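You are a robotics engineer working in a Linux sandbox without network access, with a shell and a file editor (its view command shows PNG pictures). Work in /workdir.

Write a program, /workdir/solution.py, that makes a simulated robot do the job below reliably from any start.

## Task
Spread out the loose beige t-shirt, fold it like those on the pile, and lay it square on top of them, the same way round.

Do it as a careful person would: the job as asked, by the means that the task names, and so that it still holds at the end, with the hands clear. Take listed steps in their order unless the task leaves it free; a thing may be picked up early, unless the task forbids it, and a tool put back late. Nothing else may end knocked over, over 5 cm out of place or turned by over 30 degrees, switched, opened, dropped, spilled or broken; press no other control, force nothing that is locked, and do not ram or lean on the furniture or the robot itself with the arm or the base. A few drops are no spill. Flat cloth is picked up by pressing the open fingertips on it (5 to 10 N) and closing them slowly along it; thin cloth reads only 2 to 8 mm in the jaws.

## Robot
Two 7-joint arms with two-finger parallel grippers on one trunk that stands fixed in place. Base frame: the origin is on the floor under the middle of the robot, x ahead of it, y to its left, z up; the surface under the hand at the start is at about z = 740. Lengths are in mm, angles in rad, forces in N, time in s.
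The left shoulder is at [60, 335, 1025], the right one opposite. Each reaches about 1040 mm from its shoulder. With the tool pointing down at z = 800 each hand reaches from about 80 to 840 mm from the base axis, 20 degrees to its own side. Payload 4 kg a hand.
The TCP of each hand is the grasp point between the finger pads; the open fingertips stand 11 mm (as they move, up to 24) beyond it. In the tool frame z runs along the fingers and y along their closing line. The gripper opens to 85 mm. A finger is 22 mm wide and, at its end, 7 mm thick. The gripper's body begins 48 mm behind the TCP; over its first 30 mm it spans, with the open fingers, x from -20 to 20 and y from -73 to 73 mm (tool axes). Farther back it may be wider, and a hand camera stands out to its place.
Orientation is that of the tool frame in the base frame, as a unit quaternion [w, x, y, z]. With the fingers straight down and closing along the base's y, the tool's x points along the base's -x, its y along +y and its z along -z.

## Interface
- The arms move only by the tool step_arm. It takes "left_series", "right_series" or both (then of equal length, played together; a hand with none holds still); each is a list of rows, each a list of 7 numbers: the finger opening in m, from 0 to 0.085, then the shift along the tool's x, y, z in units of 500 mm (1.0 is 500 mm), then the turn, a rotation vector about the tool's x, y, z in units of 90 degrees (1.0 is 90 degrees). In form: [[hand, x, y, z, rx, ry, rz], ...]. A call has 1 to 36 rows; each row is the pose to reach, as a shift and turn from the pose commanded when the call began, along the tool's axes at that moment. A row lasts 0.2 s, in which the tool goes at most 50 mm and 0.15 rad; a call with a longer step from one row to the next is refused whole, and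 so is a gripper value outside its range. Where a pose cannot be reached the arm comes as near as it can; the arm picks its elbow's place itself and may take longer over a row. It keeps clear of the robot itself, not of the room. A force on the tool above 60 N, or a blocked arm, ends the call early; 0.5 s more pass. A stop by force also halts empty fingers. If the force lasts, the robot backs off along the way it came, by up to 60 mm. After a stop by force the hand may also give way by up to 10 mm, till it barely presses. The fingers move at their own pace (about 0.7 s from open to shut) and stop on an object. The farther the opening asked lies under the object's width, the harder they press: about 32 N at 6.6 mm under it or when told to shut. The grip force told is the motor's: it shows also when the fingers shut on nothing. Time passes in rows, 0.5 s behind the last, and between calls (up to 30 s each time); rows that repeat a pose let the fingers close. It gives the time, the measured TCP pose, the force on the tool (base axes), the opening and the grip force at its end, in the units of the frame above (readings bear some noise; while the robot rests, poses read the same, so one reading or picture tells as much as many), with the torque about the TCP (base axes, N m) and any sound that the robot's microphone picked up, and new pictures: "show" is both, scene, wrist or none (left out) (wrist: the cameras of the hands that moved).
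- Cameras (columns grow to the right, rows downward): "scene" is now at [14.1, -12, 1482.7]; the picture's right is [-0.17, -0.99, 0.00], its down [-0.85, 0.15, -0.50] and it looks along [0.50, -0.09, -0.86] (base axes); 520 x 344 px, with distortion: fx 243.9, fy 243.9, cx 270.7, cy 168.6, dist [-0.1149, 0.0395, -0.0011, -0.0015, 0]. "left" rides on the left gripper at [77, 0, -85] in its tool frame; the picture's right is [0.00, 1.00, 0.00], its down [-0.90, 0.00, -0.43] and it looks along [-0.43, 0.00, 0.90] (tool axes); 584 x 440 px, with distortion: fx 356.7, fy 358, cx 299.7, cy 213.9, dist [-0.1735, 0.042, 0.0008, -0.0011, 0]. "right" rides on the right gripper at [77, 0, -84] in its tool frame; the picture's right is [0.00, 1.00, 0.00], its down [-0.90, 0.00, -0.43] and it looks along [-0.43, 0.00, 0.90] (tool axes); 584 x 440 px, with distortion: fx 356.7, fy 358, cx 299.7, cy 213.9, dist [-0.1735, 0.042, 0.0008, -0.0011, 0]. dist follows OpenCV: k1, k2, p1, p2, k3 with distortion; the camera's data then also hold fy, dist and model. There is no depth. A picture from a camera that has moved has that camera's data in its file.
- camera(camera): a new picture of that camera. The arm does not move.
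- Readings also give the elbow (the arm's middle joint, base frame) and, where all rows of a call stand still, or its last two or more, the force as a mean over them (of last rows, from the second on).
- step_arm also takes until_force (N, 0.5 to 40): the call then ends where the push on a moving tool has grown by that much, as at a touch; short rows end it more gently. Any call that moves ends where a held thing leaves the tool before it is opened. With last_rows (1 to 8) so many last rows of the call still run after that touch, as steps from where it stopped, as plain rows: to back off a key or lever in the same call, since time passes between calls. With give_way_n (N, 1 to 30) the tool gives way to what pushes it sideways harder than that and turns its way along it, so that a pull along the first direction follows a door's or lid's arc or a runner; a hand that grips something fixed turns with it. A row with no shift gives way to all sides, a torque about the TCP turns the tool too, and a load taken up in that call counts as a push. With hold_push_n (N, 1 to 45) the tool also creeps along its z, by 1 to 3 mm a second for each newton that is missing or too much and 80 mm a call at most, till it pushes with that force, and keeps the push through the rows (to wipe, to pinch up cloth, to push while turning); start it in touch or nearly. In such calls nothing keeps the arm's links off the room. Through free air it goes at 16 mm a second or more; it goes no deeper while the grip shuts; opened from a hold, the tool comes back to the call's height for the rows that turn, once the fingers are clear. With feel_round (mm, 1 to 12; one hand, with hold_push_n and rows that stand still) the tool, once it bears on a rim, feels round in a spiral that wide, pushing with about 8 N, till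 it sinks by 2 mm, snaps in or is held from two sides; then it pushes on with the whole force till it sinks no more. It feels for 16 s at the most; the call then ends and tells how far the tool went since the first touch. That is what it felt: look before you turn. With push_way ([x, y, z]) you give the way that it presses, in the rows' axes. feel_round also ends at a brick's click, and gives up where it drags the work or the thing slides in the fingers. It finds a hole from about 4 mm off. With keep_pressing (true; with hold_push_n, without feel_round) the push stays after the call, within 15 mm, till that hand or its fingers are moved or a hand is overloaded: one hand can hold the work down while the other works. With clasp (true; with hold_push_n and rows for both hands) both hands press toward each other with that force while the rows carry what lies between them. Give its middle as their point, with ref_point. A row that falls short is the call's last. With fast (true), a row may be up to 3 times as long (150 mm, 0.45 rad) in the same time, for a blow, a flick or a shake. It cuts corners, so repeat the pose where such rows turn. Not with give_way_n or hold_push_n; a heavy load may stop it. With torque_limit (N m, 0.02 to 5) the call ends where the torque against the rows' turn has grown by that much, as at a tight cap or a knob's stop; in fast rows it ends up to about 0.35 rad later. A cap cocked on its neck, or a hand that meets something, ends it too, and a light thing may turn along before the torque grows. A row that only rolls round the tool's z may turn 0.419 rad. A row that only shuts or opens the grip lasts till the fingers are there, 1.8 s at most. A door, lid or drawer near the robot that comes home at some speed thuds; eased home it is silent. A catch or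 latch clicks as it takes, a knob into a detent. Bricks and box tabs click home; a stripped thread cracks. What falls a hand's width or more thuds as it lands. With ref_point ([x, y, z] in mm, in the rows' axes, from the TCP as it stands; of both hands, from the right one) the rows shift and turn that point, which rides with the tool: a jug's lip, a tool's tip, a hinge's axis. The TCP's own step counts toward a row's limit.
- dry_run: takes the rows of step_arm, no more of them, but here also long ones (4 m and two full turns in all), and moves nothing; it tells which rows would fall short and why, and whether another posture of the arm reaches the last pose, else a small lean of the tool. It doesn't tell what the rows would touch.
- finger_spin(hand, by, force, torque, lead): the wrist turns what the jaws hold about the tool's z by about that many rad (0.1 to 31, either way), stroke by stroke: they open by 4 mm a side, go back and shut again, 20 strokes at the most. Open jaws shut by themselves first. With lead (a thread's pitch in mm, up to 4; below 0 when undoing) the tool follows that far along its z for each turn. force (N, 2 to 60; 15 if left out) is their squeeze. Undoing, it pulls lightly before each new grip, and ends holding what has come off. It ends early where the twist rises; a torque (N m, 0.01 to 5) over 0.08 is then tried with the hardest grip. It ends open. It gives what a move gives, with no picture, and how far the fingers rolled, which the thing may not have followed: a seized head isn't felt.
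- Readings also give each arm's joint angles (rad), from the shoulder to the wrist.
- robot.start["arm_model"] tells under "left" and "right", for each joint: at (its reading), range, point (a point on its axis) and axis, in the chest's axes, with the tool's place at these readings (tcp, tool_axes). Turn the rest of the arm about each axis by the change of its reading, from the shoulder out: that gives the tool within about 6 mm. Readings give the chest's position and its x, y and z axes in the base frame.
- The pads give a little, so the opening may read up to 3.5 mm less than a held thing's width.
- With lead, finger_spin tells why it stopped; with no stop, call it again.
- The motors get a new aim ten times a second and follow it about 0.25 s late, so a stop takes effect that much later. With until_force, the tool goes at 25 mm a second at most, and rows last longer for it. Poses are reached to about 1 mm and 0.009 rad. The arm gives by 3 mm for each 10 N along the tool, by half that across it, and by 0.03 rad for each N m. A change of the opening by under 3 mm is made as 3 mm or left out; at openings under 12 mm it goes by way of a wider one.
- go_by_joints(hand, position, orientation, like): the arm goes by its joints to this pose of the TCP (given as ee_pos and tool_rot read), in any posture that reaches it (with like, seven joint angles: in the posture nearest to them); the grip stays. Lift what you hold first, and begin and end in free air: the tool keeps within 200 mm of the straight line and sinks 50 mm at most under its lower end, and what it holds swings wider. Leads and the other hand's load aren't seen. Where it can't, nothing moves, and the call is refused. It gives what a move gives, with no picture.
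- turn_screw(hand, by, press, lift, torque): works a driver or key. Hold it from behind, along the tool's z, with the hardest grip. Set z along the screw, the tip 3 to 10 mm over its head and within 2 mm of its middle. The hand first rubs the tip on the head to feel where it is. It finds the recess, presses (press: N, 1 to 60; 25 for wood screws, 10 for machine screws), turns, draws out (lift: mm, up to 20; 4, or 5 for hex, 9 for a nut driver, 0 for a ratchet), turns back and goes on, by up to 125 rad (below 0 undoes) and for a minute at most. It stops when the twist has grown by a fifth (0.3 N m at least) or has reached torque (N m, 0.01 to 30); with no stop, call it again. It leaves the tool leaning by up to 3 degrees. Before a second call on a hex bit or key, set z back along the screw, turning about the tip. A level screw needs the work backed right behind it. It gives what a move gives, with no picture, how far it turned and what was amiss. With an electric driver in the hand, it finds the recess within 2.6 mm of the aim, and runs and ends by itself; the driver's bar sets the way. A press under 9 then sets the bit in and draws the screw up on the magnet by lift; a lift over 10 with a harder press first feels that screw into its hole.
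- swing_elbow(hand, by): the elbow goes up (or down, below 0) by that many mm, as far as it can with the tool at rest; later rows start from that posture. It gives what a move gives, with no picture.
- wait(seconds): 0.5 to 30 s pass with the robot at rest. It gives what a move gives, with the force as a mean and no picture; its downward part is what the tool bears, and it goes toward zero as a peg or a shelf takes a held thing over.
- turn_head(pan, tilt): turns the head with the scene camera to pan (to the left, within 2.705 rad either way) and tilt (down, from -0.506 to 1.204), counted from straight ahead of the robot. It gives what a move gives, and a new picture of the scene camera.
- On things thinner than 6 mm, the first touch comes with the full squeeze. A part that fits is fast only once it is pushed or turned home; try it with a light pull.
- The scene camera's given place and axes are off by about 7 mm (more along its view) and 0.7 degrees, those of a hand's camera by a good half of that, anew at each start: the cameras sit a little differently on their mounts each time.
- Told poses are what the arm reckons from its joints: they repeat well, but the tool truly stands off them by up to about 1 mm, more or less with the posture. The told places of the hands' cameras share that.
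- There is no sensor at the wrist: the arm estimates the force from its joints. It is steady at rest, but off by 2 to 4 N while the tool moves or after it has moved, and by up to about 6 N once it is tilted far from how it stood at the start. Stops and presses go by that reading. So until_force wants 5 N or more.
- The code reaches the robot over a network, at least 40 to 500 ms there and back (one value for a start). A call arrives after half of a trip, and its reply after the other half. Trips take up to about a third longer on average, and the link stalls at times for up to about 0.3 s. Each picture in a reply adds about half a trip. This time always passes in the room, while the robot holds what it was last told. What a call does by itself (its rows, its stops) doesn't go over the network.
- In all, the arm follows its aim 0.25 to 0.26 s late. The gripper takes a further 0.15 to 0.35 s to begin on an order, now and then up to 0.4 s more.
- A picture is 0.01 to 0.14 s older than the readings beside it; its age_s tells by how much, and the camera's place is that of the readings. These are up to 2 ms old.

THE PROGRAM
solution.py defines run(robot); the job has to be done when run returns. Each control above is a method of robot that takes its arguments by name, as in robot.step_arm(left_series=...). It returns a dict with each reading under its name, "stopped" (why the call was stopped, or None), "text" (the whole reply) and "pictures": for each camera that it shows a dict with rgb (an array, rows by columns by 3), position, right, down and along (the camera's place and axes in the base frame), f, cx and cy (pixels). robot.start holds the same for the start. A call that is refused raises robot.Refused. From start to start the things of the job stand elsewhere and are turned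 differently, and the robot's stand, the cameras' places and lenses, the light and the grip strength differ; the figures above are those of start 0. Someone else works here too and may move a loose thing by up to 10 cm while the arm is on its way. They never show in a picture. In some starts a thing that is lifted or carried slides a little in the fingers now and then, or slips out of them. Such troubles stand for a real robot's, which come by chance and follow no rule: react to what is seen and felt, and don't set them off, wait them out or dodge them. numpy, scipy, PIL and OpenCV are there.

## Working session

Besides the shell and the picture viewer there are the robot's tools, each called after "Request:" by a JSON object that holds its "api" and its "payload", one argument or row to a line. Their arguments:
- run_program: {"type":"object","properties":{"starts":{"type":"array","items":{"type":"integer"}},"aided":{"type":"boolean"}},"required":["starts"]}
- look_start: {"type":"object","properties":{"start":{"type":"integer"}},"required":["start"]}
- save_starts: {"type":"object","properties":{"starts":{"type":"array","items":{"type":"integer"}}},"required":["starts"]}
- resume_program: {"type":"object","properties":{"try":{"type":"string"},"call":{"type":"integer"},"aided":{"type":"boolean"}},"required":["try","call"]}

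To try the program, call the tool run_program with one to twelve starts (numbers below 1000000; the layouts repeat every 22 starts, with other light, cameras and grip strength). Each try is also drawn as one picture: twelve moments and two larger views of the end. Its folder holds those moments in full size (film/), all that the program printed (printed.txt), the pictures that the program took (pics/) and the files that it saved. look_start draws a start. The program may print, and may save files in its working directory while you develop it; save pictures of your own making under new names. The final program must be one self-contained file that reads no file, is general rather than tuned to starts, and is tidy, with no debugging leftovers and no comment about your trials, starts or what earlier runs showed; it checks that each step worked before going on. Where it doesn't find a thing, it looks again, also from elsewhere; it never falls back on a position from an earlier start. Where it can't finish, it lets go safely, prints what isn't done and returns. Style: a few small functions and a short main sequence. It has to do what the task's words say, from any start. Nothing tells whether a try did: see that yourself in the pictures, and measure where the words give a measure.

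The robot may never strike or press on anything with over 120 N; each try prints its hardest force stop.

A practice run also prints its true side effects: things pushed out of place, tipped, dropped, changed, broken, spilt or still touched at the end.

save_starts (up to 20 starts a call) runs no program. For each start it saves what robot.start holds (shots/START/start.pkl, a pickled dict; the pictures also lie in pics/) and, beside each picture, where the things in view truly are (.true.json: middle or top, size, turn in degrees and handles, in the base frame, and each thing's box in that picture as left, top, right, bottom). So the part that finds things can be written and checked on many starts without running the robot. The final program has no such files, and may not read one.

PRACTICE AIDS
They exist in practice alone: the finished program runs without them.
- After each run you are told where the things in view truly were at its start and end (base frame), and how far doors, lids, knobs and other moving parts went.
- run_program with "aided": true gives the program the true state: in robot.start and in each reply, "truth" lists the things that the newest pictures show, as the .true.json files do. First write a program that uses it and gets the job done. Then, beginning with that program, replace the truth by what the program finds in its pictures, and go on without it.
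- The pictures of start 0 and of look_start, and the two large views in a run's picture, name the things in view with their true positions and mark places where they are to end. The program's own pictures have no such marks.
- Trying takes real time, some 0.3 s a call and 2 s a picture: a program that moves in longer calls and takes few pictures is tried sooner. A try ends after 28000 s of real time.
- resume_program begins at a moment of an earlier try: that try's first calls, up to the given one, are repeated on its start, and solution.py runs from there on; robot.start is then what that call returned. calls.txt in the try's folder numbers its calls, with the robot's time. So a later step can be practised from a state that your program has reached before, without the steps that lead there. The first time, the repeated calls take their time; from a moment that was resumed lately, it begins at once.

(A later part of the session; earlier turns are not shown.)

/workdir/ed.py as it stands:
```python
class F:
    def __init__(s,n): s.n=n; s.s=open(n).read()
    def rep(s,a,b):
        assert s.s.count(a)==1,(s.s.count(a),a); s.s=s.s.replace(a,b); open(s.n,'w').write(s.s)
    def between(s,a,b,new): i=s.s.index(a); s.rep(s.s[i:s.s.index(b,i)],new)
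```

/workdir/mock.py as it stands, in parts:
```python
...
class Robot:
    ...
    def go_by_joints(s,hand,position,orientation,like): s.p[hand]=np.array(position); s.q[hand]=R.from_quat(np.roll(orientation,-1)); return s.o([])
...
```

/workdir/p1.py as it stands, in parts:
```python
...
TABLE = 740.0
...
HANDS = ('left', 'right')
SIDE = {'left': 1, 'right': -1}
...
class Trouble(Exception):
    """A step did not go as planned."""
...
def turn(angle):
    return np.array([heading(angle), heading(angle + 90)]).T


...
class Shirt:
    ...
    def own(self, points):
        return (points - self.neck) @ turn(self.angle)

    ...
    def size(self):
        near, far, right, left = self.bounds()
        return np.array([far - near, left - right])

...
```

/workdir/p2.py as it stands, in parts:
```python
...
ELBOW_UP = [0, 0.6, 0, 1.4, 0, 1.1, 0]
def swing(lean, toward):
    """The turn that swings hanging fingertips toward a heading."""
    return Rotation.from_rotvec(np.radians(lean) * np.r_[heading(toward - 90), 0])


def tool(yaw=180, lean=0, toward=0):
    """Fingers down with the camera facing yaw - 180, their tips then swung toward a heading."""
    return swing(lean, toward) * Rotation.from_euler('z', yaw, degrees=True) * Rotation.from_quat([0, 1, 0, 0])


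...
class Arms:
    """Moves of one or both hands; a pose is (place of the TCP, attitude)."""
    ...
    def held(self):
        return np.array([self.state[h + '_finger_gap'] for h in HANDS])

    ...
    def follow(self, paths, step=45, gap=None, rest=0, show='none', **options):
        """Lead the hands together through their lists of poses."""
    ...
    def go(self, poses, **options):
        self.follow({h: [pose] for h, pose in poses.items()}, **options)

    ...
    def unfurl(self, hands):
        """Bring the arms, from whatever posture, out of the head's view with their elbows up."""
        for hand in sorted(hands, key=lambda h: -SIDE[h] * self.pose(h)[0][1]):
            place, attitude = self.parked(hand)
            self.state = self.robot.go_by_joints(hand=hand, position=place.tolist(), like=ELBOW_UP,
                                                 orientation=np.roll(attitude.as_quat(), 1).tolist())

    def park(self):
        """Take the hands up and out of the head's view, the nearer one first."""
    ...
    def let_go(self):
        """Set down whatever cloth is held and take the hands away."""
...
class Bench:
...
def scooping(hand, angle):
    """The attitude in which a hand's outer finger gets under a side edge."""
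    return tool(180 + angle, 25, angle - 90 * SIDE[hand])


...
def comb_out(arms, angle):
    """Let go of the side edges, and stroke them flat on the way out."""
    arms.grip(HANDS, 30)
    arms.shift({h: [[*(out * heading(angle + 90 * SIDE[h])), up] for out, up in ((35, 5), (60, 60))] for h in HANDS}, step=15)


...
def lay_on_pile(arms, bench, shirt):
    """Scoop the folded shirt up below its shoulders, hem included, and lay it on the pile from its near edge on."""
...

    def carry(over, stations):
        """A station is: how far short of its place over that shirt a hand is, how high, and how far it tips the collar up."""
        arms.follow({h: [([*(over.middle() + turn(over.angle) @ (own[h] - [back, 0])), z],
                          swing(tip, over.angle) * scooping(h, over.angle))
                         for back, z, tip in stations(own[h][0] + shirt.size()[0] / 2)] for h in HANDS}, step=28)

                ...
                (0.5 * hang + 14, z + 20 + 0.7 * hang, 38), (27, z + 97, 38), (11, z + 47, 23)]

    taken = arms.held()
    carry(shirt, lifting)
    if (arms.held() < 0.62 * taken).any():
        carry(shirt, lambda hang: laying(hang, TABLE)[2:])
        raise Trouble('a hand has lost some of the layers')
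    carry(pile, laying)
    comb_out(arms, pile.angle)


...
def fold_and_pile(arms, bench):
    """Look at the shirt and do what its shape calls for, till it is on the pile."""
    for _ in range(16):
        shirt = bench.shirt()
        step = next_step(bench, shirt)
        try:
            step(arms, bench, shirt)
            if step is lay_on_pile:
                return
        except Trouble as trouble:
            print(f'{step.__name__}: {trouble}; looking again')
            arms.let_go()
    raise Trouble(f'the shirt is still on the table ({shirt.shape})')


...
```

```bash
cd /workdir && python - <<'E'
from ed import F
f=F('p2.py')
f.between('''    def carry(over, stations):''','''    comb_out(arms, pile.angle)''','''    def carry(stations):
        """A station is: its share of the way to the pile, how far the hands hang back, their height and their tilt."""
        def pose(hand, share, back, z, tilt):
            middle, angle = shirt.middle() + share * (pile.middle() - shirt.middle()), (pile if share else shirt).angle
            return [*(middle + turn(angle) @ (own[hand] - [back, 0])), z], swing(tilt, angle) * scooping(hand, angle)

        arms.follow({h: [pose(h, *s) for s in stations(own[h][0] + shirt.size()[0] / 2)] for h in HANDS}, step=28)

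    def lifting(hang):
        return [(0, 15, TABLE + 70, 10), (0, 0.6 * hang, TABLE + 20 + 0.85 * hang, 30), (0, hang / 4, top + 100 + hang, 38)]

    def crossing(hang):
        return [(0.5, hang / 4, top + 100 + hang, 38), (1, hang - 4, top + 100 + hang, 38), (1, hang - 4, top + 17 + hang, 38)]

    def laying(hang, share, z):
        return [(share, 0.5 * hang + 14, z + 20 + 0.7 * hang, 38), (share, 27, z + 97, 38), (share, 11, z + 47, 23)]

    taken = arms.held()
    carry(lifting)
    if (arms.held() < 0.62 * taken).any():
        carry(lambda hang: lifting(hang)[1:2] + laying(hang, 0, TABLE))
        raise Trouble('a hand has lost some of the layers')
    carry(lambda hang: crossing(hang) + laying(hang, 1, top))
''')
f.rep('''            self.state = self.robot.go_by_joints(hand=hand, position=place.tolist(), like=ELBOW_UP,
                                                 orientation=np.roll(attitude.as_quat(), 1).tolist())
''','''            with suppress(self.robot.Refused):
                self.state = self.robot.go_by_joints(hand=hand, position=place.tolist(), like=ELBOW_UP,
                                                     orientation=np.roll(attitude.as_quat(), 1).tolist())
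''')
f.rep('''    for _ in range(16):
        shirt = bench.shirt()''','''    failed = []
    for _ in range(16):
        shirt = bench.shirt()''')
f.rep('''            print(f'{step.__name__}: {trouble}; looking again')
            arms.let_go()
''','''            print(f'{step.__name__}: {trouble}')
            failed.append(step)
            if failed.count(step) == 3:
                break
            arms.let_go()
''')
E
sed -n '/^def lay_on_pile/,/^def tug/p' p2.py; cat mock.py | head -60; cat p1.py
```

```text
def lay_on_pile(arms, bench, shirt):
    """Scoop the folded shirt up below its shoulders, hem included, and lay it on the pile from its near edge on."""
    bench.measure_pile(bench.pile.middle())
    pile, top = bench.pile, bench.top
    shirt, picture = bench.folded_shirt(shirt.middle(), TABLE + 12)
    bench.chest = chest_markings(picture, TABLE + 18, shirt)
    length = shirt.creases['end'][1]
    x = np.clip(-HEM - 2 * length - 76, -108, -70)
    scoop(arms, bench, shirt, x, sweep=22, enough=6.8, aside=-16 * heading(shirt.angle))
    own = {h: (arms.pose(h)[0][:2] - shirt.middle()) @ turn(shirt.angle) + [0, 8 * SIDE[h]] for h in HANDS}

    def carry(stations):
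        """A station is: its share of the way to the pile, how far the hands hang back, their height and their tilt."""
        def pose(hand, share, back, z, tilt):
            middle, angle = shirt.middle() + share * (pile.middle() - shirt.middle()), (pile if share else shirt).angle
            return [*(middle + turn(angle) @ (own[hand] - [back, 0])), z], swing(tilt, angle) * scooping(hand, angle)

        arms.follow({h: [pose(h, *s) for s in stations(own[h][0] + shirt.size()[0] / 2)] for h in HANDS}, step=28)

    def lifting(hang):
        return [(0, 15, TABLE + 70, 10), (0, 0.6 * hang, TABLE + 20 + 0.85 * hang, 30), (0, hang / 4, top + 100 + hang, 38)]

    def crossing(hang):
        return [(0.5, hang / 4, top + 100 + hang, 38), (1, hang - 4, top + 100 + hang, 38), (1, hang - 4, top + 17 + hang, 38)]

    def laying(hang, share, z):
        return [(share, 0.5 * hang + 14, z + 20 + 0.7 * hang, 38), (share, 27, z + 97, 38), (share, 11, z + 47, 23)]

    taken = arms.held()
    carry(lifting)
    if (arms.held() < 0.62 * taken).any():
        carry(lambda hang: lifting(hang)[1:2] + laying(hang, 0, TABLE))
        raise Trouble('a hand has lost some of the layers')
    carry(lambda hang: crossing(hang) + laying(hang, 1, top))
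    comb_out(arms, pile.angle)


def tug(arms, bench, spot, way):
# kinematic stand-in: checks row limits and python errors; draws its pictures from logged scene pictures
import pickle,sys,os,numpy as np,cv2
from scipy.spatial.transform import Rotation as R
import lib
ld=lambda r:[l for l in pickle.load(open(f'/workdir/runs/{r}/log.pkl','rb')) if l['pictures']]
A=ld('016_start5'); B=ld('018_start5'); sc=lambda L,t,i=0:[l for l in L if l['tag']==t and 'scene' in l['pictures']][i]['pictures']['scene']
SEQ=[sc(A,'head')]*3+[sc(A,'dragged'),sc(A,'sleeve'),sc(A,'unfolded'),sc(A,'spread'),sc(A,'folded'),sc(A,'folded',1),sc(B,'half'),sc(B,'end')]
W=[l for l in A if 'right' in l['pictures']][0]['pictures']['right']
class Robot:
    class Refused(Exception): pass
    def __init__(s):
        s.p={'left':np.array([524,146,994.]),'right':np.array([464,-282,1026.])}; s.q={h:R.from_quat([0,1,0,0]) for h in s.p}; s.g={h:85 for h in s.p}; s.i=-1; s.t=0; s.start=s.o([])
    def wrist(s,h):
        q=s.q[h]; P=dict(W,position=s.p[h]+q.apply([77,0,-85]),right=q.apply([0,1,0]),down=q.apply([-.903,0,-.43]),along=q.apply([-.43,0,.903]),dist=[0]*5)
        v,u=np.mgrid[:440,:584]; d=((u-P['cx'])/P['f'])[...,None]*P['right']+((v-P['cy'])/P['fy'])[...,None]*P['down']+P['along']
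        z=768 if s.p[h][1]<-300 else 746; X=P['position']+d*((z-P['position'][2])/np.minimum(d[...,2:],-.01)); S=SEQ[s.i]; a,b=lib.project(S,X)
        return dict(P,rgb=cv2.remap(S['rgb'],a.astype('f4'),b.astype('f4'),cv2.INTER_LINEAR))
    def o(s,cams):
        o={'t':round(s.t,1),'text':'','stopped':None,'pictures':{c:SEQ[s.i] if c=='scene' else s.wrist(c) for c in cams}}
        for h in s.p: o|={h+'_ee_pos':s.p[h].tolist(),h+'_tool_rot':np.roll(s.q[h].as_quat(),1).tolist(),h+'_force':[0,0,0],h+'_finger_gap':s.g[h]}
        return o
    def step_arm(s,show='none',**kw):
        import json; json.dumps(kw); H=[h for h in s.p if h+'_series' in kw]; assert len({len(kw[h+'_series']) for h in H})==1
        for h in H:
            rows=np.array(kw[h+'_series'],float); assert 1<=len(rows)<=36 and (rows[:,0]>=0).all() and (rows[:,0]<=.085).all()
            X=np.vstack([[0,0,0],rows[:,1:4]*500]); Q=R.from_rotvec(np.vstack([[0,0,0],rows[:,4:]*np.pi/2]))
            assert np.linalg.norm(np.diff(X,axis=0),axis=1).max()<=50 and (Q[:-1].inv()*Q[1:]).magnitude().max()<=.15,('long row',h)
            s.p[h]=s.p[h]+s.q[h].apply(X[-1]); s.q[h]=s.q[h]*Q[-1]; s.g[h]=rows[-1,0]*1000 or (4 if 'hold_push_n' in kw or s.g[h]==4 else 0)
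        s.t+=.2*len(rows)+.6
        return s.o({'none':[],'scene':['scene'],'wrist':H,'both':['scene']+H}[show])
    def go_by_joints(s,hand,position,orientation,like): s.p[hand]=np.array(position); s.q[hand]=R.from_quat(np.roll(orientation,-1)); return s.o([])
    def turn_head(s,pan,tilt): s.i=min(s.i+1,len(SEQ)-1); return s.o(['scene'])
    def camera(s,camera): return {'pictures':s.o([camera])['pictures']}
os.makedirs('/tmp/m',exist_ok=True); os.chdir('/tmp/m'); sys.path.insert(0,'/workdir')
import solution; solution.run(Robot())
"""Spread out the loose t-shirt, fold it like those on the pile and lay it on top of them.

Lengths are in mm and angles in degrees. A shirt's own frame has its origin at the back of the
neck, x toward the collar and y to the left.
"""
from contextlib import suppress

import cv2
import numpy as np
from scipy import ndimage
from scipy.optimize import least_squares
from scipy.spatial import cKDTree
from scipy.spatial.transform import Rotation

TABLE = 740.0
CLOTH = TABLE + 6                 # height of the outline of a shirt that lies on the table
HANDS = ('left', 'right')
SIDE = {'left': 1, 'right': -1}
AXES = ('right', 'down', 'along')

CELL = 2.0                        # pictures are redrawn from above on this grid
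GRID = np.stack(np.meshgrid(np.arange(100, 1050, CELL), np.arange(-900, 700, CELL), indexing='ij'), -1)

PEAK, HEM, HALF_WIDTH = 21, -675, 245
HALF = [(0, 0), (2, 45), (PEAK, 76), (3, 96), (-6, 143), (-32, 205), (-147, 362), (-272, 278),
        (-250, 240), (HEM, HALF_WIDTH)]
PATTERN = np.array(HALF + [(x, -y) for x, y in HALF[:0:-1]], float)

# A crease is (heading of its normal, distance from the neck). What lies beyond a stray crease is
# turned over on top; what lies beyond any other is out of sight.
STRAY = {'hem': (194, 335), 'sleeve': (-70, 172)}
LEFT, RIGHT, WHOLE, HALVED = {'left': (90, 135)}, {'right': (-90, 135)}, {'end': (180, 640)}, {'end': (180, 345)}
SHAPES = {
    'heaped': STRAY,
    'hem up': {'hem': STRAY['hem']},
    'sleeve in': {'sleeve': STRAY['sleeve'], **WHOLE},
    'flat': WHOLE,
    'left folded': {**LEFT, **WHOLE},
    'right folded': {**RIGHT, **WHOLE},
    'strip': {**LEFT, **RIGHT, **WHOLE},
    'folded': {**LEFT, **RIGHT, **HALVED},
}


class Trouble(Exception):
    """A step did not go as planned."""


def heading(angle):
    return np.array([np.cos(np.radians(angle)), np.sin(np.radians(angle))])


def turn(angle):
    return np.array([heading(angle), heading(angle + 90)]).T


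# ---------------------------------------------------------------- pictures

def remounted(picture, error):
    """The picture with its camera shifted and turned, in its own axes, by a mounting error."""
    axes = np.array([picture[k] for k in AXES]).T
    turned = axes @ Rotation.from_rotvec(error[3:]).as_matrix()
    return dict(picture, position=picture['position'] + axes @ error[:3], **dict(zip(AXES, turned.T)))


def rays_to(picture, points, z):
    points = np.concatenate([points, np.full(points.shape[:-1] + (1,), z)], -1)
    return (points - picture['position']) @ np.array([picture[k] for k in AXES]).T


def where_rays_land(picture, rays, z):
    rays, eye = rays @ np.array([picture[k] for k in AXES]), picture['position']
    return (eye + rays * (z - eye[2]) / rays[:, 2:])[:, :2]


def top_view(picture, z):
    """The plane at height z as seen from above, and which of its cells the camera sees."""
    rays = rays_to(picture, GRID, z)
    x, y = (np.clip(rays[..., i] / np.maximum(rays[..., 2], 1), -2, 2) for i in (0, 1))
    k1, k2, p1, p2, k3 = picture['dist']
    r2 = x * x + y * y
    bend = 1 + r2 * (k1 + r2 * (k2 + r2 * k3))
    u = picture['cx'] + picture['f'] * (x * bend + 2 * p1 * x * y + p2 * (r2 + 2 * x * x))
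    v = picture['cy'] + picture['fy'] * (y * bend + 2 * p2 * x * y + p1 * (r2 + 2 * y * y))
    rows, columns = picture['rgb'].shape[:2]
    seen = (r2 < 3) & (u > 2) & (u < columns - 3) & (v > 2) & (v < rows - 3)
    if picture['camera'] in HANDS:
        seen &= y < np.clip(np.abs(x) - 0.08, 0.08, 0.3)          # the shut fingers hide the rest
    u, v = (np.where(seen, w, -9).astype(np.float32) for w in (u, v))
    rgb = cv2.GaussianBlur(picture['rgb'].astype(np.float32), (0, 0), 0.6)
    return cv2.remap(rgb, u, v, cv2.INTER_LINEAR), seen


def cloth_in(rgb, seen):
    """The beige cells, judged against the warmest colour in view, and those too bright to show their tint."""
    if not seen.any():
        return seen
    warmth = rgb[..., 0] - rgb[..., 2]
    share = rgb / np.median(rgb[seen & (warmth > np.percentile(warmth[seen], 98) - 8)], 0).clip(1)
    light = share.mean(-1)
    tint = cv2.GaussianBlur(share[..., 0] - share[..., 2], (0, 0), 1) / np.maximum(light, 0.05)
    beige = (light > 0.6) & (tint > -0.11) | (rgb[..., 0] > 248)
    return ndimage.binary_fill_holes(ndimage.binary_opening(seen & beige, iterations=2))


def patches_in(cloth):
    """The separate pieces of cloth, largest first."""
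    labels, count = ndimage.label(ndimage.binary_opening(cloth, iterations=7))
    cores = [labels == k for k in range(1, count + 1)]
    cores = sorted((c for c in cores if c.sum() * CELL ** 2 > 60 ** 2), key=np.sum, reverse=True)
    return [ndimage.binary_dilation(c, iterations=12, mask=cloth) for c in cores]


def outline_of(patch, seen):
    """Points on the patch's edge, without those where the view cuts it off."""
    contours = cv2.findContours(patch.astype(np.uint8), cv2.RETR_EXTERNAL, cv2.CHAIN_APPROX_NONE)[0]
    columns, rows = np.vstack(contours)[:, 0].T
    return GRID[rows, columns][ndimage.binary_erosion(seen, iterations=3)[rows, columns]]


def outline_near(picture, place, z):
    rgb, seen = top_view(picture, z)
    close = np.linalg.norm(GRID - place, axis=-1) < 200
    patch = max(patches_in(cloth_in(rgb, seen)), key=lambda p: (p & close).sum(), default=None)
    if patch is None or not (patch & close).any():
        raise Trouble(f"the {picture['camera']} camera shows no cloth where it should")
    return outline_of(patch, seen)


def mounting_errors(scene, hand_pictures, place):
    """The errors of the three cameras that make all their views of one outline agree."""
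    names = ('scene',) + HANDS
    spread = np.outer([1, 0.55, 0.55], [3.5, 3.5, 5, 0.007, 0.007, 0.007])
    line = outline_near(scene, place, CLOTH)
    stretches = [line[i] for i in cKDTree(line).query_ball_point(line, 8) if len(i) > 3]
    normals = np.array([np.linalg.eigh(np.cov(s.T))[1][:, 0] for s in stretches])
    views = [(scene, rays_to(scene, np.array([s.mean(0) for s in stretches]), CLOTH))]
    views += [(p, rays_to(p, outline_near(p, place, CLOTH)[::5], CLOTH)) for p in hand_pictures]

    def landed(x):
        errors = dict(zip(names, x.reshape(3, 6) * spread))
        points = [where_rays_land(remounted(p, errors[p['camera']]), rays, CLOTH) for p, rays in views]
        return points[0], np.vstack(points[1:])

    def disagreement(x, match, weight):
        theirs, ours = landed(x)
        return np.r_[((ours - theirs[match]) * normals[match]).sum(1) * weight, x]

    x = np.zeros(18)
    for slack in (40, 20, 10, 6, 4, 4):
        theirs, ours = landed(x)
        apart, match = cKDTree(theirs).query(ours)
        x = least_squares(disagreement, x, args=(match, 0.25 / np.hypot(1, (apart / slack) ** 2))).x
    return dict(zip(names, x.reshape(3, 6) * spread))


def far_edge_of_table(scene, place):
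    """The x of the sharpest change of colour beyond a place on the table."""
    rgb, seen = top_view(scene, TABLE)
    bare = seen & ~ndimage.binary_dilation(cloth_in(rgb, seen), iterations=5)
    bare &= np.abs(GRID[..., 1] - place[1]) < 250
    change = np.linalg.norm(ndimage.gaussian_filter1d(rgb, 2, axis=0, order=1), axis=-1)
    rows = [i for i in range(len(GRID)) if GRID[i, 0, 0] > place[0] and bare[i].sum() > 60]
    return GRID[max(rows, key=lambda i: np.median(change[i, bare[i]])), 0, 0]


def height_of_top(first, second, place):
    """The height at which two views of the cloth around a place show the same markings."""
    around = (np.abs(GRID - place) < [130, 90]).all(-1)

    def likeness(z):
        (a, seen_a), (b, seen_b) = top_view(first, z), top_view(second, z)
        return np.corrcoef(*(v.mean(-1)[around & seen_a & seen_b] for v in (a, b)))[0, 1]

    rough = max(np.arange(TABLE + 8, TABLE + 130, 12), key=likeness)
    return max(rough + np.arange(-8, 9, 4), key=likeness)


def chest_markings(picture, z, shirt, margin=0):
    """The print and seams on the chest of a folded shirt, or of what lies in its place, in that shirt's axes."""
    own = np.stack(np.meshgrid(np.arange(-46 - margin, 127 + margin, CELL),
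                               np.arange(-96 - margin, 97 + margin, CELL), indexing='ij'), -1)
    cells = ((shirt.middle() + own @ turn(shirt.angle).T - GRID[0, 0]) / CELL).astype(np.float32)
    light = np.log(top_view(picture, z)[0].mean(-1) + 10)
    marks = np.clip(cv2.GaussianBlur(light, (0, 0), 1.2) - cv2.GaussianBlur(light, (0, 0), 5), -0.1, 0.1)
    return cv2.remap(marks, cells[..., 1], cells[..., 0], cv2.INTER_LINEAR)


def offset_of(marks, field):
    """How far from the middle of a larger field the markings show; zero where they don't show."""
    rows, columns = marks.shape
    turns = (cv2.getRotationMatrix2D((columns // 2, rows // 2), angle, 1) for angle in range(-12, 13))
    match = np.max([cv2.matchTemplate(field, cv2.warpAffine(marks, t, (columns, rows)), cv2.TM_CCOEFF_NORMED) for t in turns], 0)
    best = np.unravel_index(match.argmax(), match.shape)
    return CELL * (best - np.array(match.shape) // 2) if match[best] > 0.45 else np.zeros(2)


# ---------------------------------------------------------------- the shirt's shape

def mirror(points, crease):
    normal = heading(crease[0])
    return points - 2 * np.multiply.outer(np.dot(points, normal) - crease[1], normal)


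def cut(polygon, normal, distance):
    """The part of a polygon that lies short of a line."""
    beyond, kept = polygon @ normal - distance, []
    for i, point in enumerate(polygon):
        if (beyond[i - 1] < 0) != (beyond[i] < 0):
            kept.append(point + (polygon[i - 1] - point) * beyond[i] / (beyond[i] - beyond[i - 1]))
        if beyond[i] < 0:
            kept.append(point)
    return np.array(kept).reshape(-1, 2)


def beyond_polygon(points, polygon):
    """Distance from the polygon's edge, below zero inside it."""
    edges = np.roll(polygon, -1, 0) - polygon
    offsets = points[:, None] - polygon
    along = np.clip((offsets * edges).sum(-1) / ((edges ** 2).sum(-1) + 1e-9), 0, 1)
    distance = np.linalg.norm(offsets - along[..., None] * edges, axis=-1).min(1)
    straddles = (offsets[..., 1] < 0) != (offsets[..., 1] < edges[:, 1])
    leftward = (edges[:, 0] * offsets[..., 1] - edges[:, 1] * offsets[..., 0]) * edges[:, 1] > 0
    return np.where((straddles & leftward).sum(1) % 2, -distance, distance)


class Shirt:
    """The sewing pattern, creased into one of the shapes and fitted to an outline."""

    def __init__(self, outline, shape):
        self.outline, self.shape = outline, shape
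        self.slack = np.array([(4 if name in STRAY else 0.1, 15) for name in SHAPES[shape]])
        guesses = [self.guess(angle) for angle in range(-45, 46, 9)]
        best = min(guesses, key=lambda x: np.abs(self.gaps(x)).mean())
        limit = np.r_[[np.inf] * 3, [3] * self.slack.size]
        best = least_squares(self.cost, best, bounds=(-limit, limit), loss='soft_l1', x_scale='jac', max_nfev=30).x
        self.misfit = np.sqrt(np.mean(self.gaps(best) ** 2))

    def guess(self, angle):
        """Parameters that put the pattern, at this heading, within the outline's bounds."""
        x = np.r_[0, 0, angle, np.zeros(self.slack.size)]
        self.gaps(x)
        seen, model = self.outline @ turn(angle), np.vstack(self.pieces)
        x[:2] = turn(angle) @ (seen.min(0) + seen.max(0) - model.min(0) - model.max(0)) / 2
        return x

    def gaps(self, x):
        """Take on these parameters; tell how far the outline lies outside the model."""
        self.neck, self.angle = x[:2], x[2]
        changes = x[3:].reshape(-1, 2) * self.slack
        self.creases = {name: crease + change for (name, crease), change in zip(SHAPES[self.shape].items(), changes)}
        self.pieces = [PATTERN]
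        for name, (angle, distance) in self.creases.items():
            flaps = [cut(p, -heading(angle), -distance) for p in self.pieces if name in STRAY]
            kept = [cut(p, heading(angle), distance) for p in self.pieces]
            self.pieces = [p for p in kept + [mirror(p, (angle, distance)) for p in flaps] if len(p) > 2]
        points = self.own(self.outline[::4])
        return np.min([np.full(len(points), 999)] + [beyond_polygon(points, p) for p in self.pieces], 0)

    def cost(self, x):
        return np.r_[self.gaps(x) / 5, x[3:]]

    def at(self, x, y):
        return self.neck + turn(self.angle) @ [x, y]

    def own(self, points):
        return (points - self.neck) @ turn(self.angle)

    def turned_over(self, name, x, y):
        """Where a point of the pattern beyond the named crease has come to lie."""
        return self.at(*mirror(np.array([x, y], float), self.creases[name]))

    def edge(self, point, outward):
        """How far out from a point the outline really runs; zero where none runs near it."""
        out, aside = ((self.outline - point) @ turn(outward)).T
        close = (np.abs(aside) < 15) & (np.abs(out) < 35)
        return np.percentile(out[close], 70) if close.sum() > 4 else 0.0

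    def side(self, hand, x):
        """How far from the middle line a folded side really lies, at that distance along the shirt."""
        crease = self.creases[hand][1]
        return crease + self.edge(self.at(x, SIDE[hand] * crease), self.angle + 90 * SIDE[hand])

    def bounds(self):
        """The near, far, right and left end of a shirt with both sides folded, in its own frame."""
        return -self.creases['end'][1], PEAK, -self.creases['right'][1], self.creases['left'][1]

    def size(self):
        near, far, right, left = self.bounds()
        return np.array([far - near, left - right])

    def middle(self):
        near, far, right, left = self.bounds()
        return self.at((near + far) / 2, (right + left) / 2)
```

```bash
cd /workdir && cat > x8.py <<'E'

# ---- experiment: the real carry in free air
class Box:
    def __init__(s,m,a,L=365): s.m=np.array(m,float); s.angle=a; s.creases={'end':(180,L-21)}; s.L=L
    def middle(s): return s.m
    def size(s): return np.array([s.L,285])
class FB:
    top=766
    def measure_pile(s,p): s.arms.go({'right':([*(s.pile.m-[62,0]),s.top+501],tool(180,15))},gap=0)
    def folded_shirt(s,p,z): s.arms.go({'right':([*(s.S.m-[62,0]),TABLE+519],tool(180,15))},gap=0); return s.S,None
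def chest_markings(*a): return None
def scoop(arms,bench,S,x,**o):
    arms.go({h:([*(S.m+turn(S.angle)@[bench.x,114*SIDE[h]]),TABLE+75],scooping(h,S.angle)) for h in HANDS},gap=0)
    bench.J0=J(arms)
def J(arms): return ' '.join(str(np.round(arms.state[h+'_joint angles'],1).tolist()).replace(',','') for h in HANDS)
def run(robot):
    arms=Arms(robot); arms.unfurl(HANDS); log=open('log.txt','w'); arms.held=lambda:np.ones(2)
    seed=int(abs(sum(robot.start['left_ee_pos'])*10+sum(robot.start['right_ee_pos'])*70)); rng=np.random.default_rng(seed)
    for i in range(8):
        pile=[(419,-444),(419,-394),(419,-494),(419,-544),(469,-594),(469,-494)][rng.integers(6)]
        m=(pile[0]+rng.uniform(-30,25),pile[1]+rng.uniform(445,535)); a=rng.uniform(-10,10); x=rng.uniform(60,100)
        b=FB(); b.arms=arms; b.S=Box(m,a); b.pile=Box(np.add(pile,2),.6); b.x=x; b.J0=''
        out=f'{seed} {i} pile {pile} shirt {np.round(m).astype(int).tolist()} {a:.0f} x {x:.0f}'; t0=arms.state['t']
        try:
            arms.park(); lay_on_pile(arms,b,b.S); print(out,'ok',round(arms.state['t']-t0),J(arms),file=log,flush=True)
        except (Trouble,robot.Refused) as e: print(out,'FAIL',e,[np.round(arms.pose(h)[0]).tolist() for h in HANDS],b.J0,'->',J(arms),file=log,flush=True)
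E
cat p1.py p2.py dbg.py > solution.py; python mock.py; grep CRASH -A12 /tmp/m/log.txt; tail -3 /tmp/m/log.txt | cut -c1-150; cat p1.py p2.py x8.py > solution.py
```

```text
[194] let_go.release.shift t=312.6 real=0 l:[560, 480, 1120] F[0, 0, 0] g30.0 J[0, 0, 0, 0] r:[362, -497, 1348] F[0, 0, 0] g40.0 J[0, 0, 0, 0] 
[195] let_go.park t=314.8 real=0 l:[560, 480, 1120] F[0, 0, 0] g30.0 J[0, 0, 0, 0] r:[560, -480, 1120] F[0, 0, 0] g40.0 J[0, 0, 0, 0] 
[196] let_go.park.unfurl t=314.8 real=0 l:[560, 480, 1120] F[0, 0, 0] g30.0 J[0, 0, 0, 0] r:[560, -480, 1120] F[0, 0, 0] g40.0 J[0, 0, 0, 0] 
```

Request:
{"api": "run_program", "payload": {
  "starts": [242,243,244,245,246,247,249,250,251,253,255,257]
}}

```text
start 242: the program ran to its end; ended at 404 s after 93 calls; force stops 0; side effects: none; picture: runs/053_start242/film.png
truly, at the start (base frame, mm): beige t-shirt middle [467.0, -50.0, 745.0], its own corners (two of the hem, then the upper outer ends) [[486.0, 284.0, 748.0], [712.0, -157.0, 742.0], [431.0, -213.0, 752.0], [531.0, 272.0, 741.0]], the middle of its top edge [656.0, -93.0, 742.0], 54% lying open; folded beige t-shirt middle [469.0, -594.0, 769.0], turned -89.0 degrees; folded beige t-shirt middle [486.0, -589.0, 749.0], turned -91.0 degrees
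truly, at the end (base frame, mm): beige t-shirt middle [467.0, -50.0, 745.0], its own corners (two of the hem, then the upper outer ends) [[486.0, 284.0, 748.0], [712.0, -157.0, 742.0], [431.0, -213.0, 752.0], [531.0, 272.0, 741.0]], the middle of its top edge [656.0, -93.0, 742.0], 54% lying open; folded beige t-shirt middle [469.0, -594.0, 769.0], turned -89.0 degrees; folded beige t-shirt middle [486.0, -589.0, 749.0], turned -91.0 degrees

start 243: the program ran to its end; ended at 383 s after 92 calls; force stops 0; side effects: none; picture: runs/053_start243/film.png
truly, at the start (base frame, mm): beige t-shirt middle [452.0, 79.0, 745.0], its own corners (two of the hem, then the upper outer ends) [[456.0, 414.0, 748.0], [702.0, -18.0, 742.0], [423.0, -85.0, 752.0], [502.0, 403.0, 741.0]], the middle of its top edge [643.0, 45.0, 742.0], 54% lying open; folded beige t-shirt middle [419.0, -444.0, 769.0], turned -89.0 degrees; folded beige t-shirt middle [436.0, -439.0, 749.0], turned -91.0 degrees
truly, at the end (base frame, mm): beige t-shirt middle [452.0, 79.0, 745.0], its own corners (two of the hem, then the upper outer ends) [[456.0, 414.0, 748.0], [702.0, -18.0, 742.0], [423.0, -85.0, 752.0], [502.0, 403.0, 741.0]], the middle of its top edge [643.0, 45.0, 742.0], 54% lying open; folded beige t-shirt middle [419.0, -444.0, 769.0], turned -89.0 degrees; folded beige t-shirt middle [436.0, -439.0, 749.0], turned -91.0 degrees

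start 244: the program ran to its end; ended at 405 s after 92 calls; force stops 0; side effects: none; picture: runs/053_start244/film.png
truly, at the start (base frame, mm): beige t-shirt middle [466.0, 31.0, 745.0], its own corners (two of the hem, then the upper outer ends) [[445.0, 365.0, 748.0], [722.0, -46.0, 742.0], [449.0, -135.0, 752.0], [491.0, 358.0, 741.0]], the middle of its top edge [658.0, 11.0, 742.0], 54% lying open; folded beige t-shirt middle [419.0, -494.0, 769.0], turned -89.0 degrees; folded beige t-shirt middle [436.0, -489.0, 749.0], turned -91.0 degrees
truly, at the end (base frame, mm): beige t-shirt middle [466.0, 31.0, 745.0], its own corners (two of the hem, then the upper outer ends) [[445.0, 365.0, 748.0], [722.0, -46.0, 742.0], [449.0, -135.0, 752.0], [491.0, 358.0, 741.0]], the middle of its top edge [658.0, 11.0, 742.0], 54% lying open; folded beige t-shirt middle [419.0, -494.0, 769.0], turned -89.0 degrees; folded beige t-shirt middle [436.0, -489.0, 749.0], turned -91.0 degrees

start 245: the program ran to its end; ended at 392 s after 92 calls; force stops 0; side effects: none; picture: runs/053_start245/film.png
truly, at the start (base frame, mm): beige t-shirt middle [502.0, 20.0, 745.0], its own corners (two of the hem, then the upper outer ends) [[522.0, 354.0, 748.0], [747.0, -88.0, 742.0], [465.0, -143.0, 752.0], [567.0, 341.0, 741.0]], the middle of its top edge [691.0, -23.0, 742.0], 54% lying open; folded beige t-shirt middle [469.0, -494.0, 769.0], turned -89.0 degrees; folded beige t-shirt middle [486.0, -489.0, 749.0], turned -91.0 degrees
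truly, at the end (base frame, mm): beige t-shirt middle [502.0, 20.0, 745.0], its own corners (two of the hem, then the upper outer ends) [[522.0, 354.0, 748.0], [747.0, -88.0, 742.0], [465.0, -143.0, 752.0], [567.0, 341.0, 741.0]], the middle of its top edge [691.0, -23.0, 742.0], 54% lying open; folded beige t-shirt middle [469.0, -494.0, 769.0], turned -89.0 degrees; folded beige t-shirt middle [486.0, -489.0, 749.0], turned -91.0 degrees

start 246: the program ran to its end; ended at 356 s after 94 calls; force stops 0; side effects: none; picture: runs/053_start246/film.png
truly, at the start (base frame, mm): beige t-shirt middle [511.0, 1.0, 745.0], its own corners (two of the hem, then the upper outer ends) [[524.0, 335.0, 748.0], [759.0, -102.0, 742.0], [478.0, -163.0, 752.0], [570.0, 324.0, 741.0]], the middle of its top edge [701.0, -38.0, 742.0], 54% lying open; blue laundry tote middle [695.0, 550.0, 782.0], turned 0.0 degrees; folded beige t-shirt middle [419.0, -494.0, 769.0], turned -89.0 degrees; folded beige t-shirt middle [436.0, -489.0, 749.0], turned -91.0 degrees
truly, at the end (base frame, mm): beige t-shirt middle [511.0, 1.0, 745.0], its own corners (two of the hem, then the upper outer ends) [[524.0, 335.0, 748.0], [759.0, -102.0, 742.0], [478.0, -163.0, 752.0], [570.0, 324.0, 741.0]], the middle of its top edge [701.0, -38.0, 742.0], 54% lying open; folded beige t-shirt middle [419.0, -494.0, 769.0], turned -89.0 degrees; folded beige t-shirt middle [436.0, -489.0, 749.0], turned -91.0 degrees

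start 247: the program ran to its end; ended at 388 s after 90 calls; force stops 0; side effects: none; picture: runs/053_start247/film.png
truly, at the start (base frame, mm): beige t-shirt middle [422.0, 51.0, 745.0], its own corners (two of the hem, then the upper outer ends) [[431.0, 385.0, 748.0], [670.0, -50.0, 742.0], [390.0, -113.0, 752.0], [476.0, 374.0, 741.0]], the middle of its top edge [612.0, 13.0, 742.0], 54% lying open; folded beige t-shirt middle [419.0, -494.0, 769.0], turned -89.0 degrees; folded beige t-shirt middle [436.0, -489.0, 749.0], turned -91.0 degrees
truly, at the end (base frame, mm): beige t-shirt middle [422.0, 51.0, 745.0], its own corners (two of the hem, then the upper outer ends) [[431.0, 385.0, 748.0], [670.0, -50.0, 742.0], [390.0, -113.0, 752.0], [476.0, 374.0, 741.0]], the middle of its top edge [612.0, 13.0, 742.0], 54% lying open; folded beige t-shirt middle [419.0, -494.0, 769.0], turned -89.0 degrees; folded beige t-shirt middle [436.0, -489.0, 749.0], turned -91.0 degrees

start 249: the program ran to its end; ended at 372 s after 93 calls; force stops 0; side effects: none; picture: runs/053_start249/film.png
truly, at the start (base frame, mm): beige t-shirt middle [485.0, 54.0, 745.0], its own corners (two of the hem, then the upper outer ends) [[532.0, 385.0, 748.0], [721.0, -74.0, 742.0], [436.0, -106.0, 752.0], [576.0, 369.0, 741.0]], the middle of its top edge [670.0, -5.0, 742.0], 54% lying open
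truly, at the end (base frame, mm): beige t-shirt middle [485.0, 54.0, 745.0], its own corners (two of the hem, then the upper outer ends) [[532.0, 385.0, 748.0], [721.0, -74.0, 742.0], [436.0, -106.0, 752.0], [576.0, 369.0, 741.0]], the middle of its top edge [670.0, -5.0, 742.0], 54% lying open; folded beige t-shirt middle [419.0, -494.0, 769.0], turned -89.0 degrees; folded beige t-shirt middle [436.0, -489.0, 749.0], turned -91.0 degrees

start 250: the program ran to its end; ended at 350 s after 90 calls; force stops 0; side effects: none; picture: runs/053_start250/film.png
truly, at the start (base frame, mm): beige t-shirt middle [439.0, 9.0, 745.0], its own corners (two of the hem, then the upper outer ends) [[472.0, 342.0, 748.0], [680.0, -109.0, 742.0], [396.0, -153.0, 752.0], [517.0, 327.0, 741.0]], the middle of its top edge [626.0, -42.0, 742.0], 54% lying open; blue laundry tote middle [695.0, 550.0, 782.0], turned 0.0 degrees; folded beige t-shirt middle [419.0, -494.0, 769.0], turned -89.0 degrees; folded beige t-shirt middle [436.0, -489.0, 749.0], turned -91.0 degrees
truly, at the end (base frame, mm): beige t-shirt middle [439.0, 9.0, 745.0], its own corners (two of the hem, then the upper outer ends) [[472.0, 342.0, 748.0], [680.0, -109.0, 742.0], [396.0, -153.0, 752.0], [517.0, 327.0, 741.0]], the middle of its top edge [626.0, -42.0, 742.0], 54% lying open; folded beige t-shirt middle [419.0, -494.0, 769.0], turned -89.0 degrees; folded beige t-shirt middle [436.0, -489.0, 749.0], turned -91.0 degrees

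start 251: the program ran to its end; ended at 356 s after 91 calls; force stops 0; side effects: none; picture: runs/053_start251/film.png
truly, at the start (base frame, mm): beige t-shirt middle [461.0, 156.0, 745.0], its own corners (two of the hem, then the upper outer ends) [[478.0, 490.0, 748.0], [707.0, 50.0, 742.0], [426.0, -7.0, 752.0], [523.0, 478.0, 741.0]], the middle of its top edge [650.0, 114.0, 742.0], 54% lying open; folded beige t-shirt middle [419.0, -394.0, 769.0], turned -89.0 degrees; folded beige t-shirt middle [436.0, -389.0, 749.0], turned -91.0 degrees; blue laundry tote middle [695.0, 650.0, 782.0], turned 0.0 degrees
truly, at the end (base frame, mm): beige t-shirt middle [461.0, 156.0, 745.0], its own corners (two of the hem, then the upper outer ends) [[478.0, 490.0, 748.0], [707.0, 50.0, 742.0], [426.0, -7.0, 752.0], [523.0, 478.0, 741.0]], the middle of its top edge [650.0, 114.0, 742.0], 54% lying open; folded beige t-shirt middle [419.0, -394.0, 769.0], turned -89.0 degrees; folded beige t-shirt middle [436.0, -389.0, 749.0], turned -91.0 degrees

start 253: the program ran to its end; ended at 380 s after 92 calls; force stops 0; side effects: none; picture: runs/053_start253/film.png
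truly, at the start (base frame, mm): beige t-shirt middle [466.0, -101.0, 745.0], its own corners (two of the hem, then the upper outer ends) [[487.0, 233.0, 748.0], [711.0, -210.0, 742.0], [429.0, -264.0, 752.0], [532.0, 220.0, 741.0]], the middle of its top edge [655.0, -145.0, 742.0], 54% lying open; folded beige t-shirt middle [469.0, -594.0, 769.0], turned -89.0 degrees; folded beige t-shirt middle [486.0, -589.0, 749.0], turned -91.0 degrees
truly, at the end (base frame, mm): beige t-shirt middle [466.0, -101.0, 745.0], its own corners (two of the hem, then the upper outer ends) [[487.0, 233.0, 748.0], [711.0, -210.0, 742.0], [429.0, -264.0, 752.0], [532.0, 220.0, 741.0]], the middle of its top edge [655.0, -145.0, 742.0], 54% lying open; folded beige t-shirt middle [469.0, -594.0, 769.0], turned -89.0 degrees; folded beige t-shirt middle [486.0, -589.0, 749.0], turned -91.0 degrees

start 255: the program ran to its end; ended at 359 s after 91 calls; force stops 0; side effects: none; picture: runs/053_start255/film.png
truly, at the start (base frame, mm): beige t-shirt middle [508.0, -30.0, 745.0], its own corners (two of the hem, then the upper outer ends) [[510.0, 305.0, 748.0], [758.0, -125.0, 742.0], [480.0, -194.0, 752.0], [556.0, 295.0, 741.0]], the middle of its top edge [699.0, -63.0, 742.0], 54% lying open; folded beige t-shirt middle [419.0, -544.0, 769.0], turned -89.0 degrees; folded beige t-shirt middle [436.0, -539.0, 749.0], turned -91.0 degrees
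truly, at the end (base frame, mm): beige t-shirt middle [508.0, -30.0, 745.0], its own corners (two of the hem, then the upper outer ends) [[510.0, 305.0, 748.0], [758.0, -125.0, 742.0], [480.0, -194.0, 752.0], [556.0, 295.0, 741.0]], the middle of its top edge [699.0, -63.0, 742.0], 54% lying open; folded beige t-shirt middle [419.0, -544.0, 769.0], turned -89.0 degrees; folded beige t-shirt middle [436.0, -539.0, 749.0], turned -91.0 degrees

start 257: the program ran to its end; ended at 367 s after 92 calls; force stops 0; side effects: none; picture: runs/053_start257/film.png
truly, at the start (base frame, mm): beige t-shirt middle [480.0, 132.0, 745.0], its own corners (two of the hem, then the upper outer ends) [[422.0, 461.0, 748.0], [744.0, 83.0, 742.0], [483.0, -35.0, 752.0], [469.0, 459.0, 741.0]], the middle of its top edge [674.0, 134.0, 742.0], 54% lying open; blue laundry tote middle [695.0, 650.0, 782.0], turned 0.0 degrees; folded beige t-shirt middle [419.0, -394.0, 769.0], turned -89.0 degrees; folded beige t-shirt middle [436.0, -389.0, 749.0], turned -91.0 degrees
truly, at the end (base frame, mm): beige t-shirt middle [480.0, 132.0, 745.0], its own corners (two of the hem, then the upper outer ends) [[422.0, 461.0, 748.0], [744.0, 83.0, 742.0], [483.0, -35.0, 752.0], [469.0, 459.0, 741.0]], the middle of its top edge [674.0, 134.0, 742.0], 54% lying open; folded beige t-shirt middle [419.0, -394.0, 769.0], turned -89.0 degrees; folded beige t-shirt middle [436.0, -389.0, 749.0], turned -91.0 degrees
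```

```bash
cd /workdir && cat p1.py p2.py > solution.py; cat runs/053*/log.txt | grep -c ' ok '; cat runs/053*/log.txt | grep FAIL; cat runs/053*/log.txt | grep ' ok ' | awk '{for(i=1;i<=NF;i++) if($i=="ok") print $(i+1)}' | sort -n | uniq -c | tr '\n' ';'
```

```text
94
105650 2 pile (419, -544) shirt [393, -56] 9 x 88 FAIL a hand fell short of its goal [[378.0, -244.0, 1139.0], [363.0, -509.0, 1136.0]] [0.1 0.7 -0.3 2.0 -0.5 0.4 -0.0] [-0.5 1.0 -1.0 1.8 0.5 0.7 -0.4] -> [1.9 0.6 1.2 1.4 -0.4 0.8 -0.7] [-2.0 1.1 -2.1 1.7 0.5 1.3 0.1]
114330 5 pile (469, -594) shirt [443, -139] 9 x 69 FAIL a hand fell short of its goal [[318.0, -439.0, 1118.0], [310.0, -694.0, 1117.0]] [0.3 0.7 -0.3 1.8 -0.4 0.4 -0.3] [-0.4 0.8 -0.5 1.7 -0.1 0.8 0.2] -> [1.7 0.9 0.8 0.6 -0.2 1.1 -1.1] [-2.0 0.8 -1.3 1.2 0.0 1.6 1.0]
      1 28;      2 29;      3 30;      1 31;      1 32;      3 33;      1 36;      1 39;      2 40;      1 41;      5 42;      8 43;      7 44;      5 45;     10 46;      5 47;      5 48;      9 49;      5 50;      4 51;      7 52;      4 53;      2 54;      2 57;
```

```bash
cd /workdir && python - <<'E'
s=open('p2.py').read()
i=s.index('def lay_on_pile'); j=s.index('def tug')
f=s[i:j]
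f=f.replace("return [(0, 15, TABLE + 70, 10), (0, 0.6 * hang, TABLE + 20 + 0.85 * hang, 30), (0, hang / 4, top + 100 + hang, 38)]",
"return [(0, 15, TABLE + 70, 10), (0, V[0] * hang, TABLE + 20 + V[1] * hang, V[2]), (0, V[3]*hang, top + 100 + hang, 38)]")
f=f.replace("(0.5, hang / 4,","(0.5, V[3]*hang,")
f=f.replace("""    carry(lambda hang: crossing(hang) + laying(hang, 1, top))
""","""    bench.J0+=' lifted '+J(arms); bench.rec=''
    for k,by in enumerate((200,-150,300)):
        try: carry(lambda hang: crossing(hang)[k>0:] + laying(hang, 1, top)); break
        except Trouble as e:
            bench.rec+=f' STUCK {[np.round(arms.pose(h)[0]).tolist() for h in HANDS]} {J(arms)} '+' '.join(l for l in arms.state['text'].split(chr(10)) if 'reach' in l or 'short' in l)[:200]
            if k==2: raise
            for h in HANDS: arms.state=arms.robot.swing_elbow(hand=h,by=by)
            bench.rec+=' swung '+J(arms)
""")
x=open('x8.py').read()
x=x.replace("a=rng.uniform(-10,10)","a=rng.uniform(7,12)*rng.choice([-1,1])").replace("    for i in range(8):\n","    global V\n    for i in range(8):\n        name='CE'[i%2]; V={'C':(.6,.85,30,.25),'E':(.4,.75,22,.1)}[name]\n")
x=x.replace("out=f'{seed}","b.rec=''; out=f'{name} {seed}").replace("round(arms.state['t']-t0),J(arms),","round(arms.state['t']-t0),b.J0,b.rec,").replace("'->',J(arms),","b.rec,")
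open('x9.py','w').write('\n'+f+x)
E
cat p1.py p2.py x9.py > solution.py; python -c "import solution"
```

```text
(no output)
```

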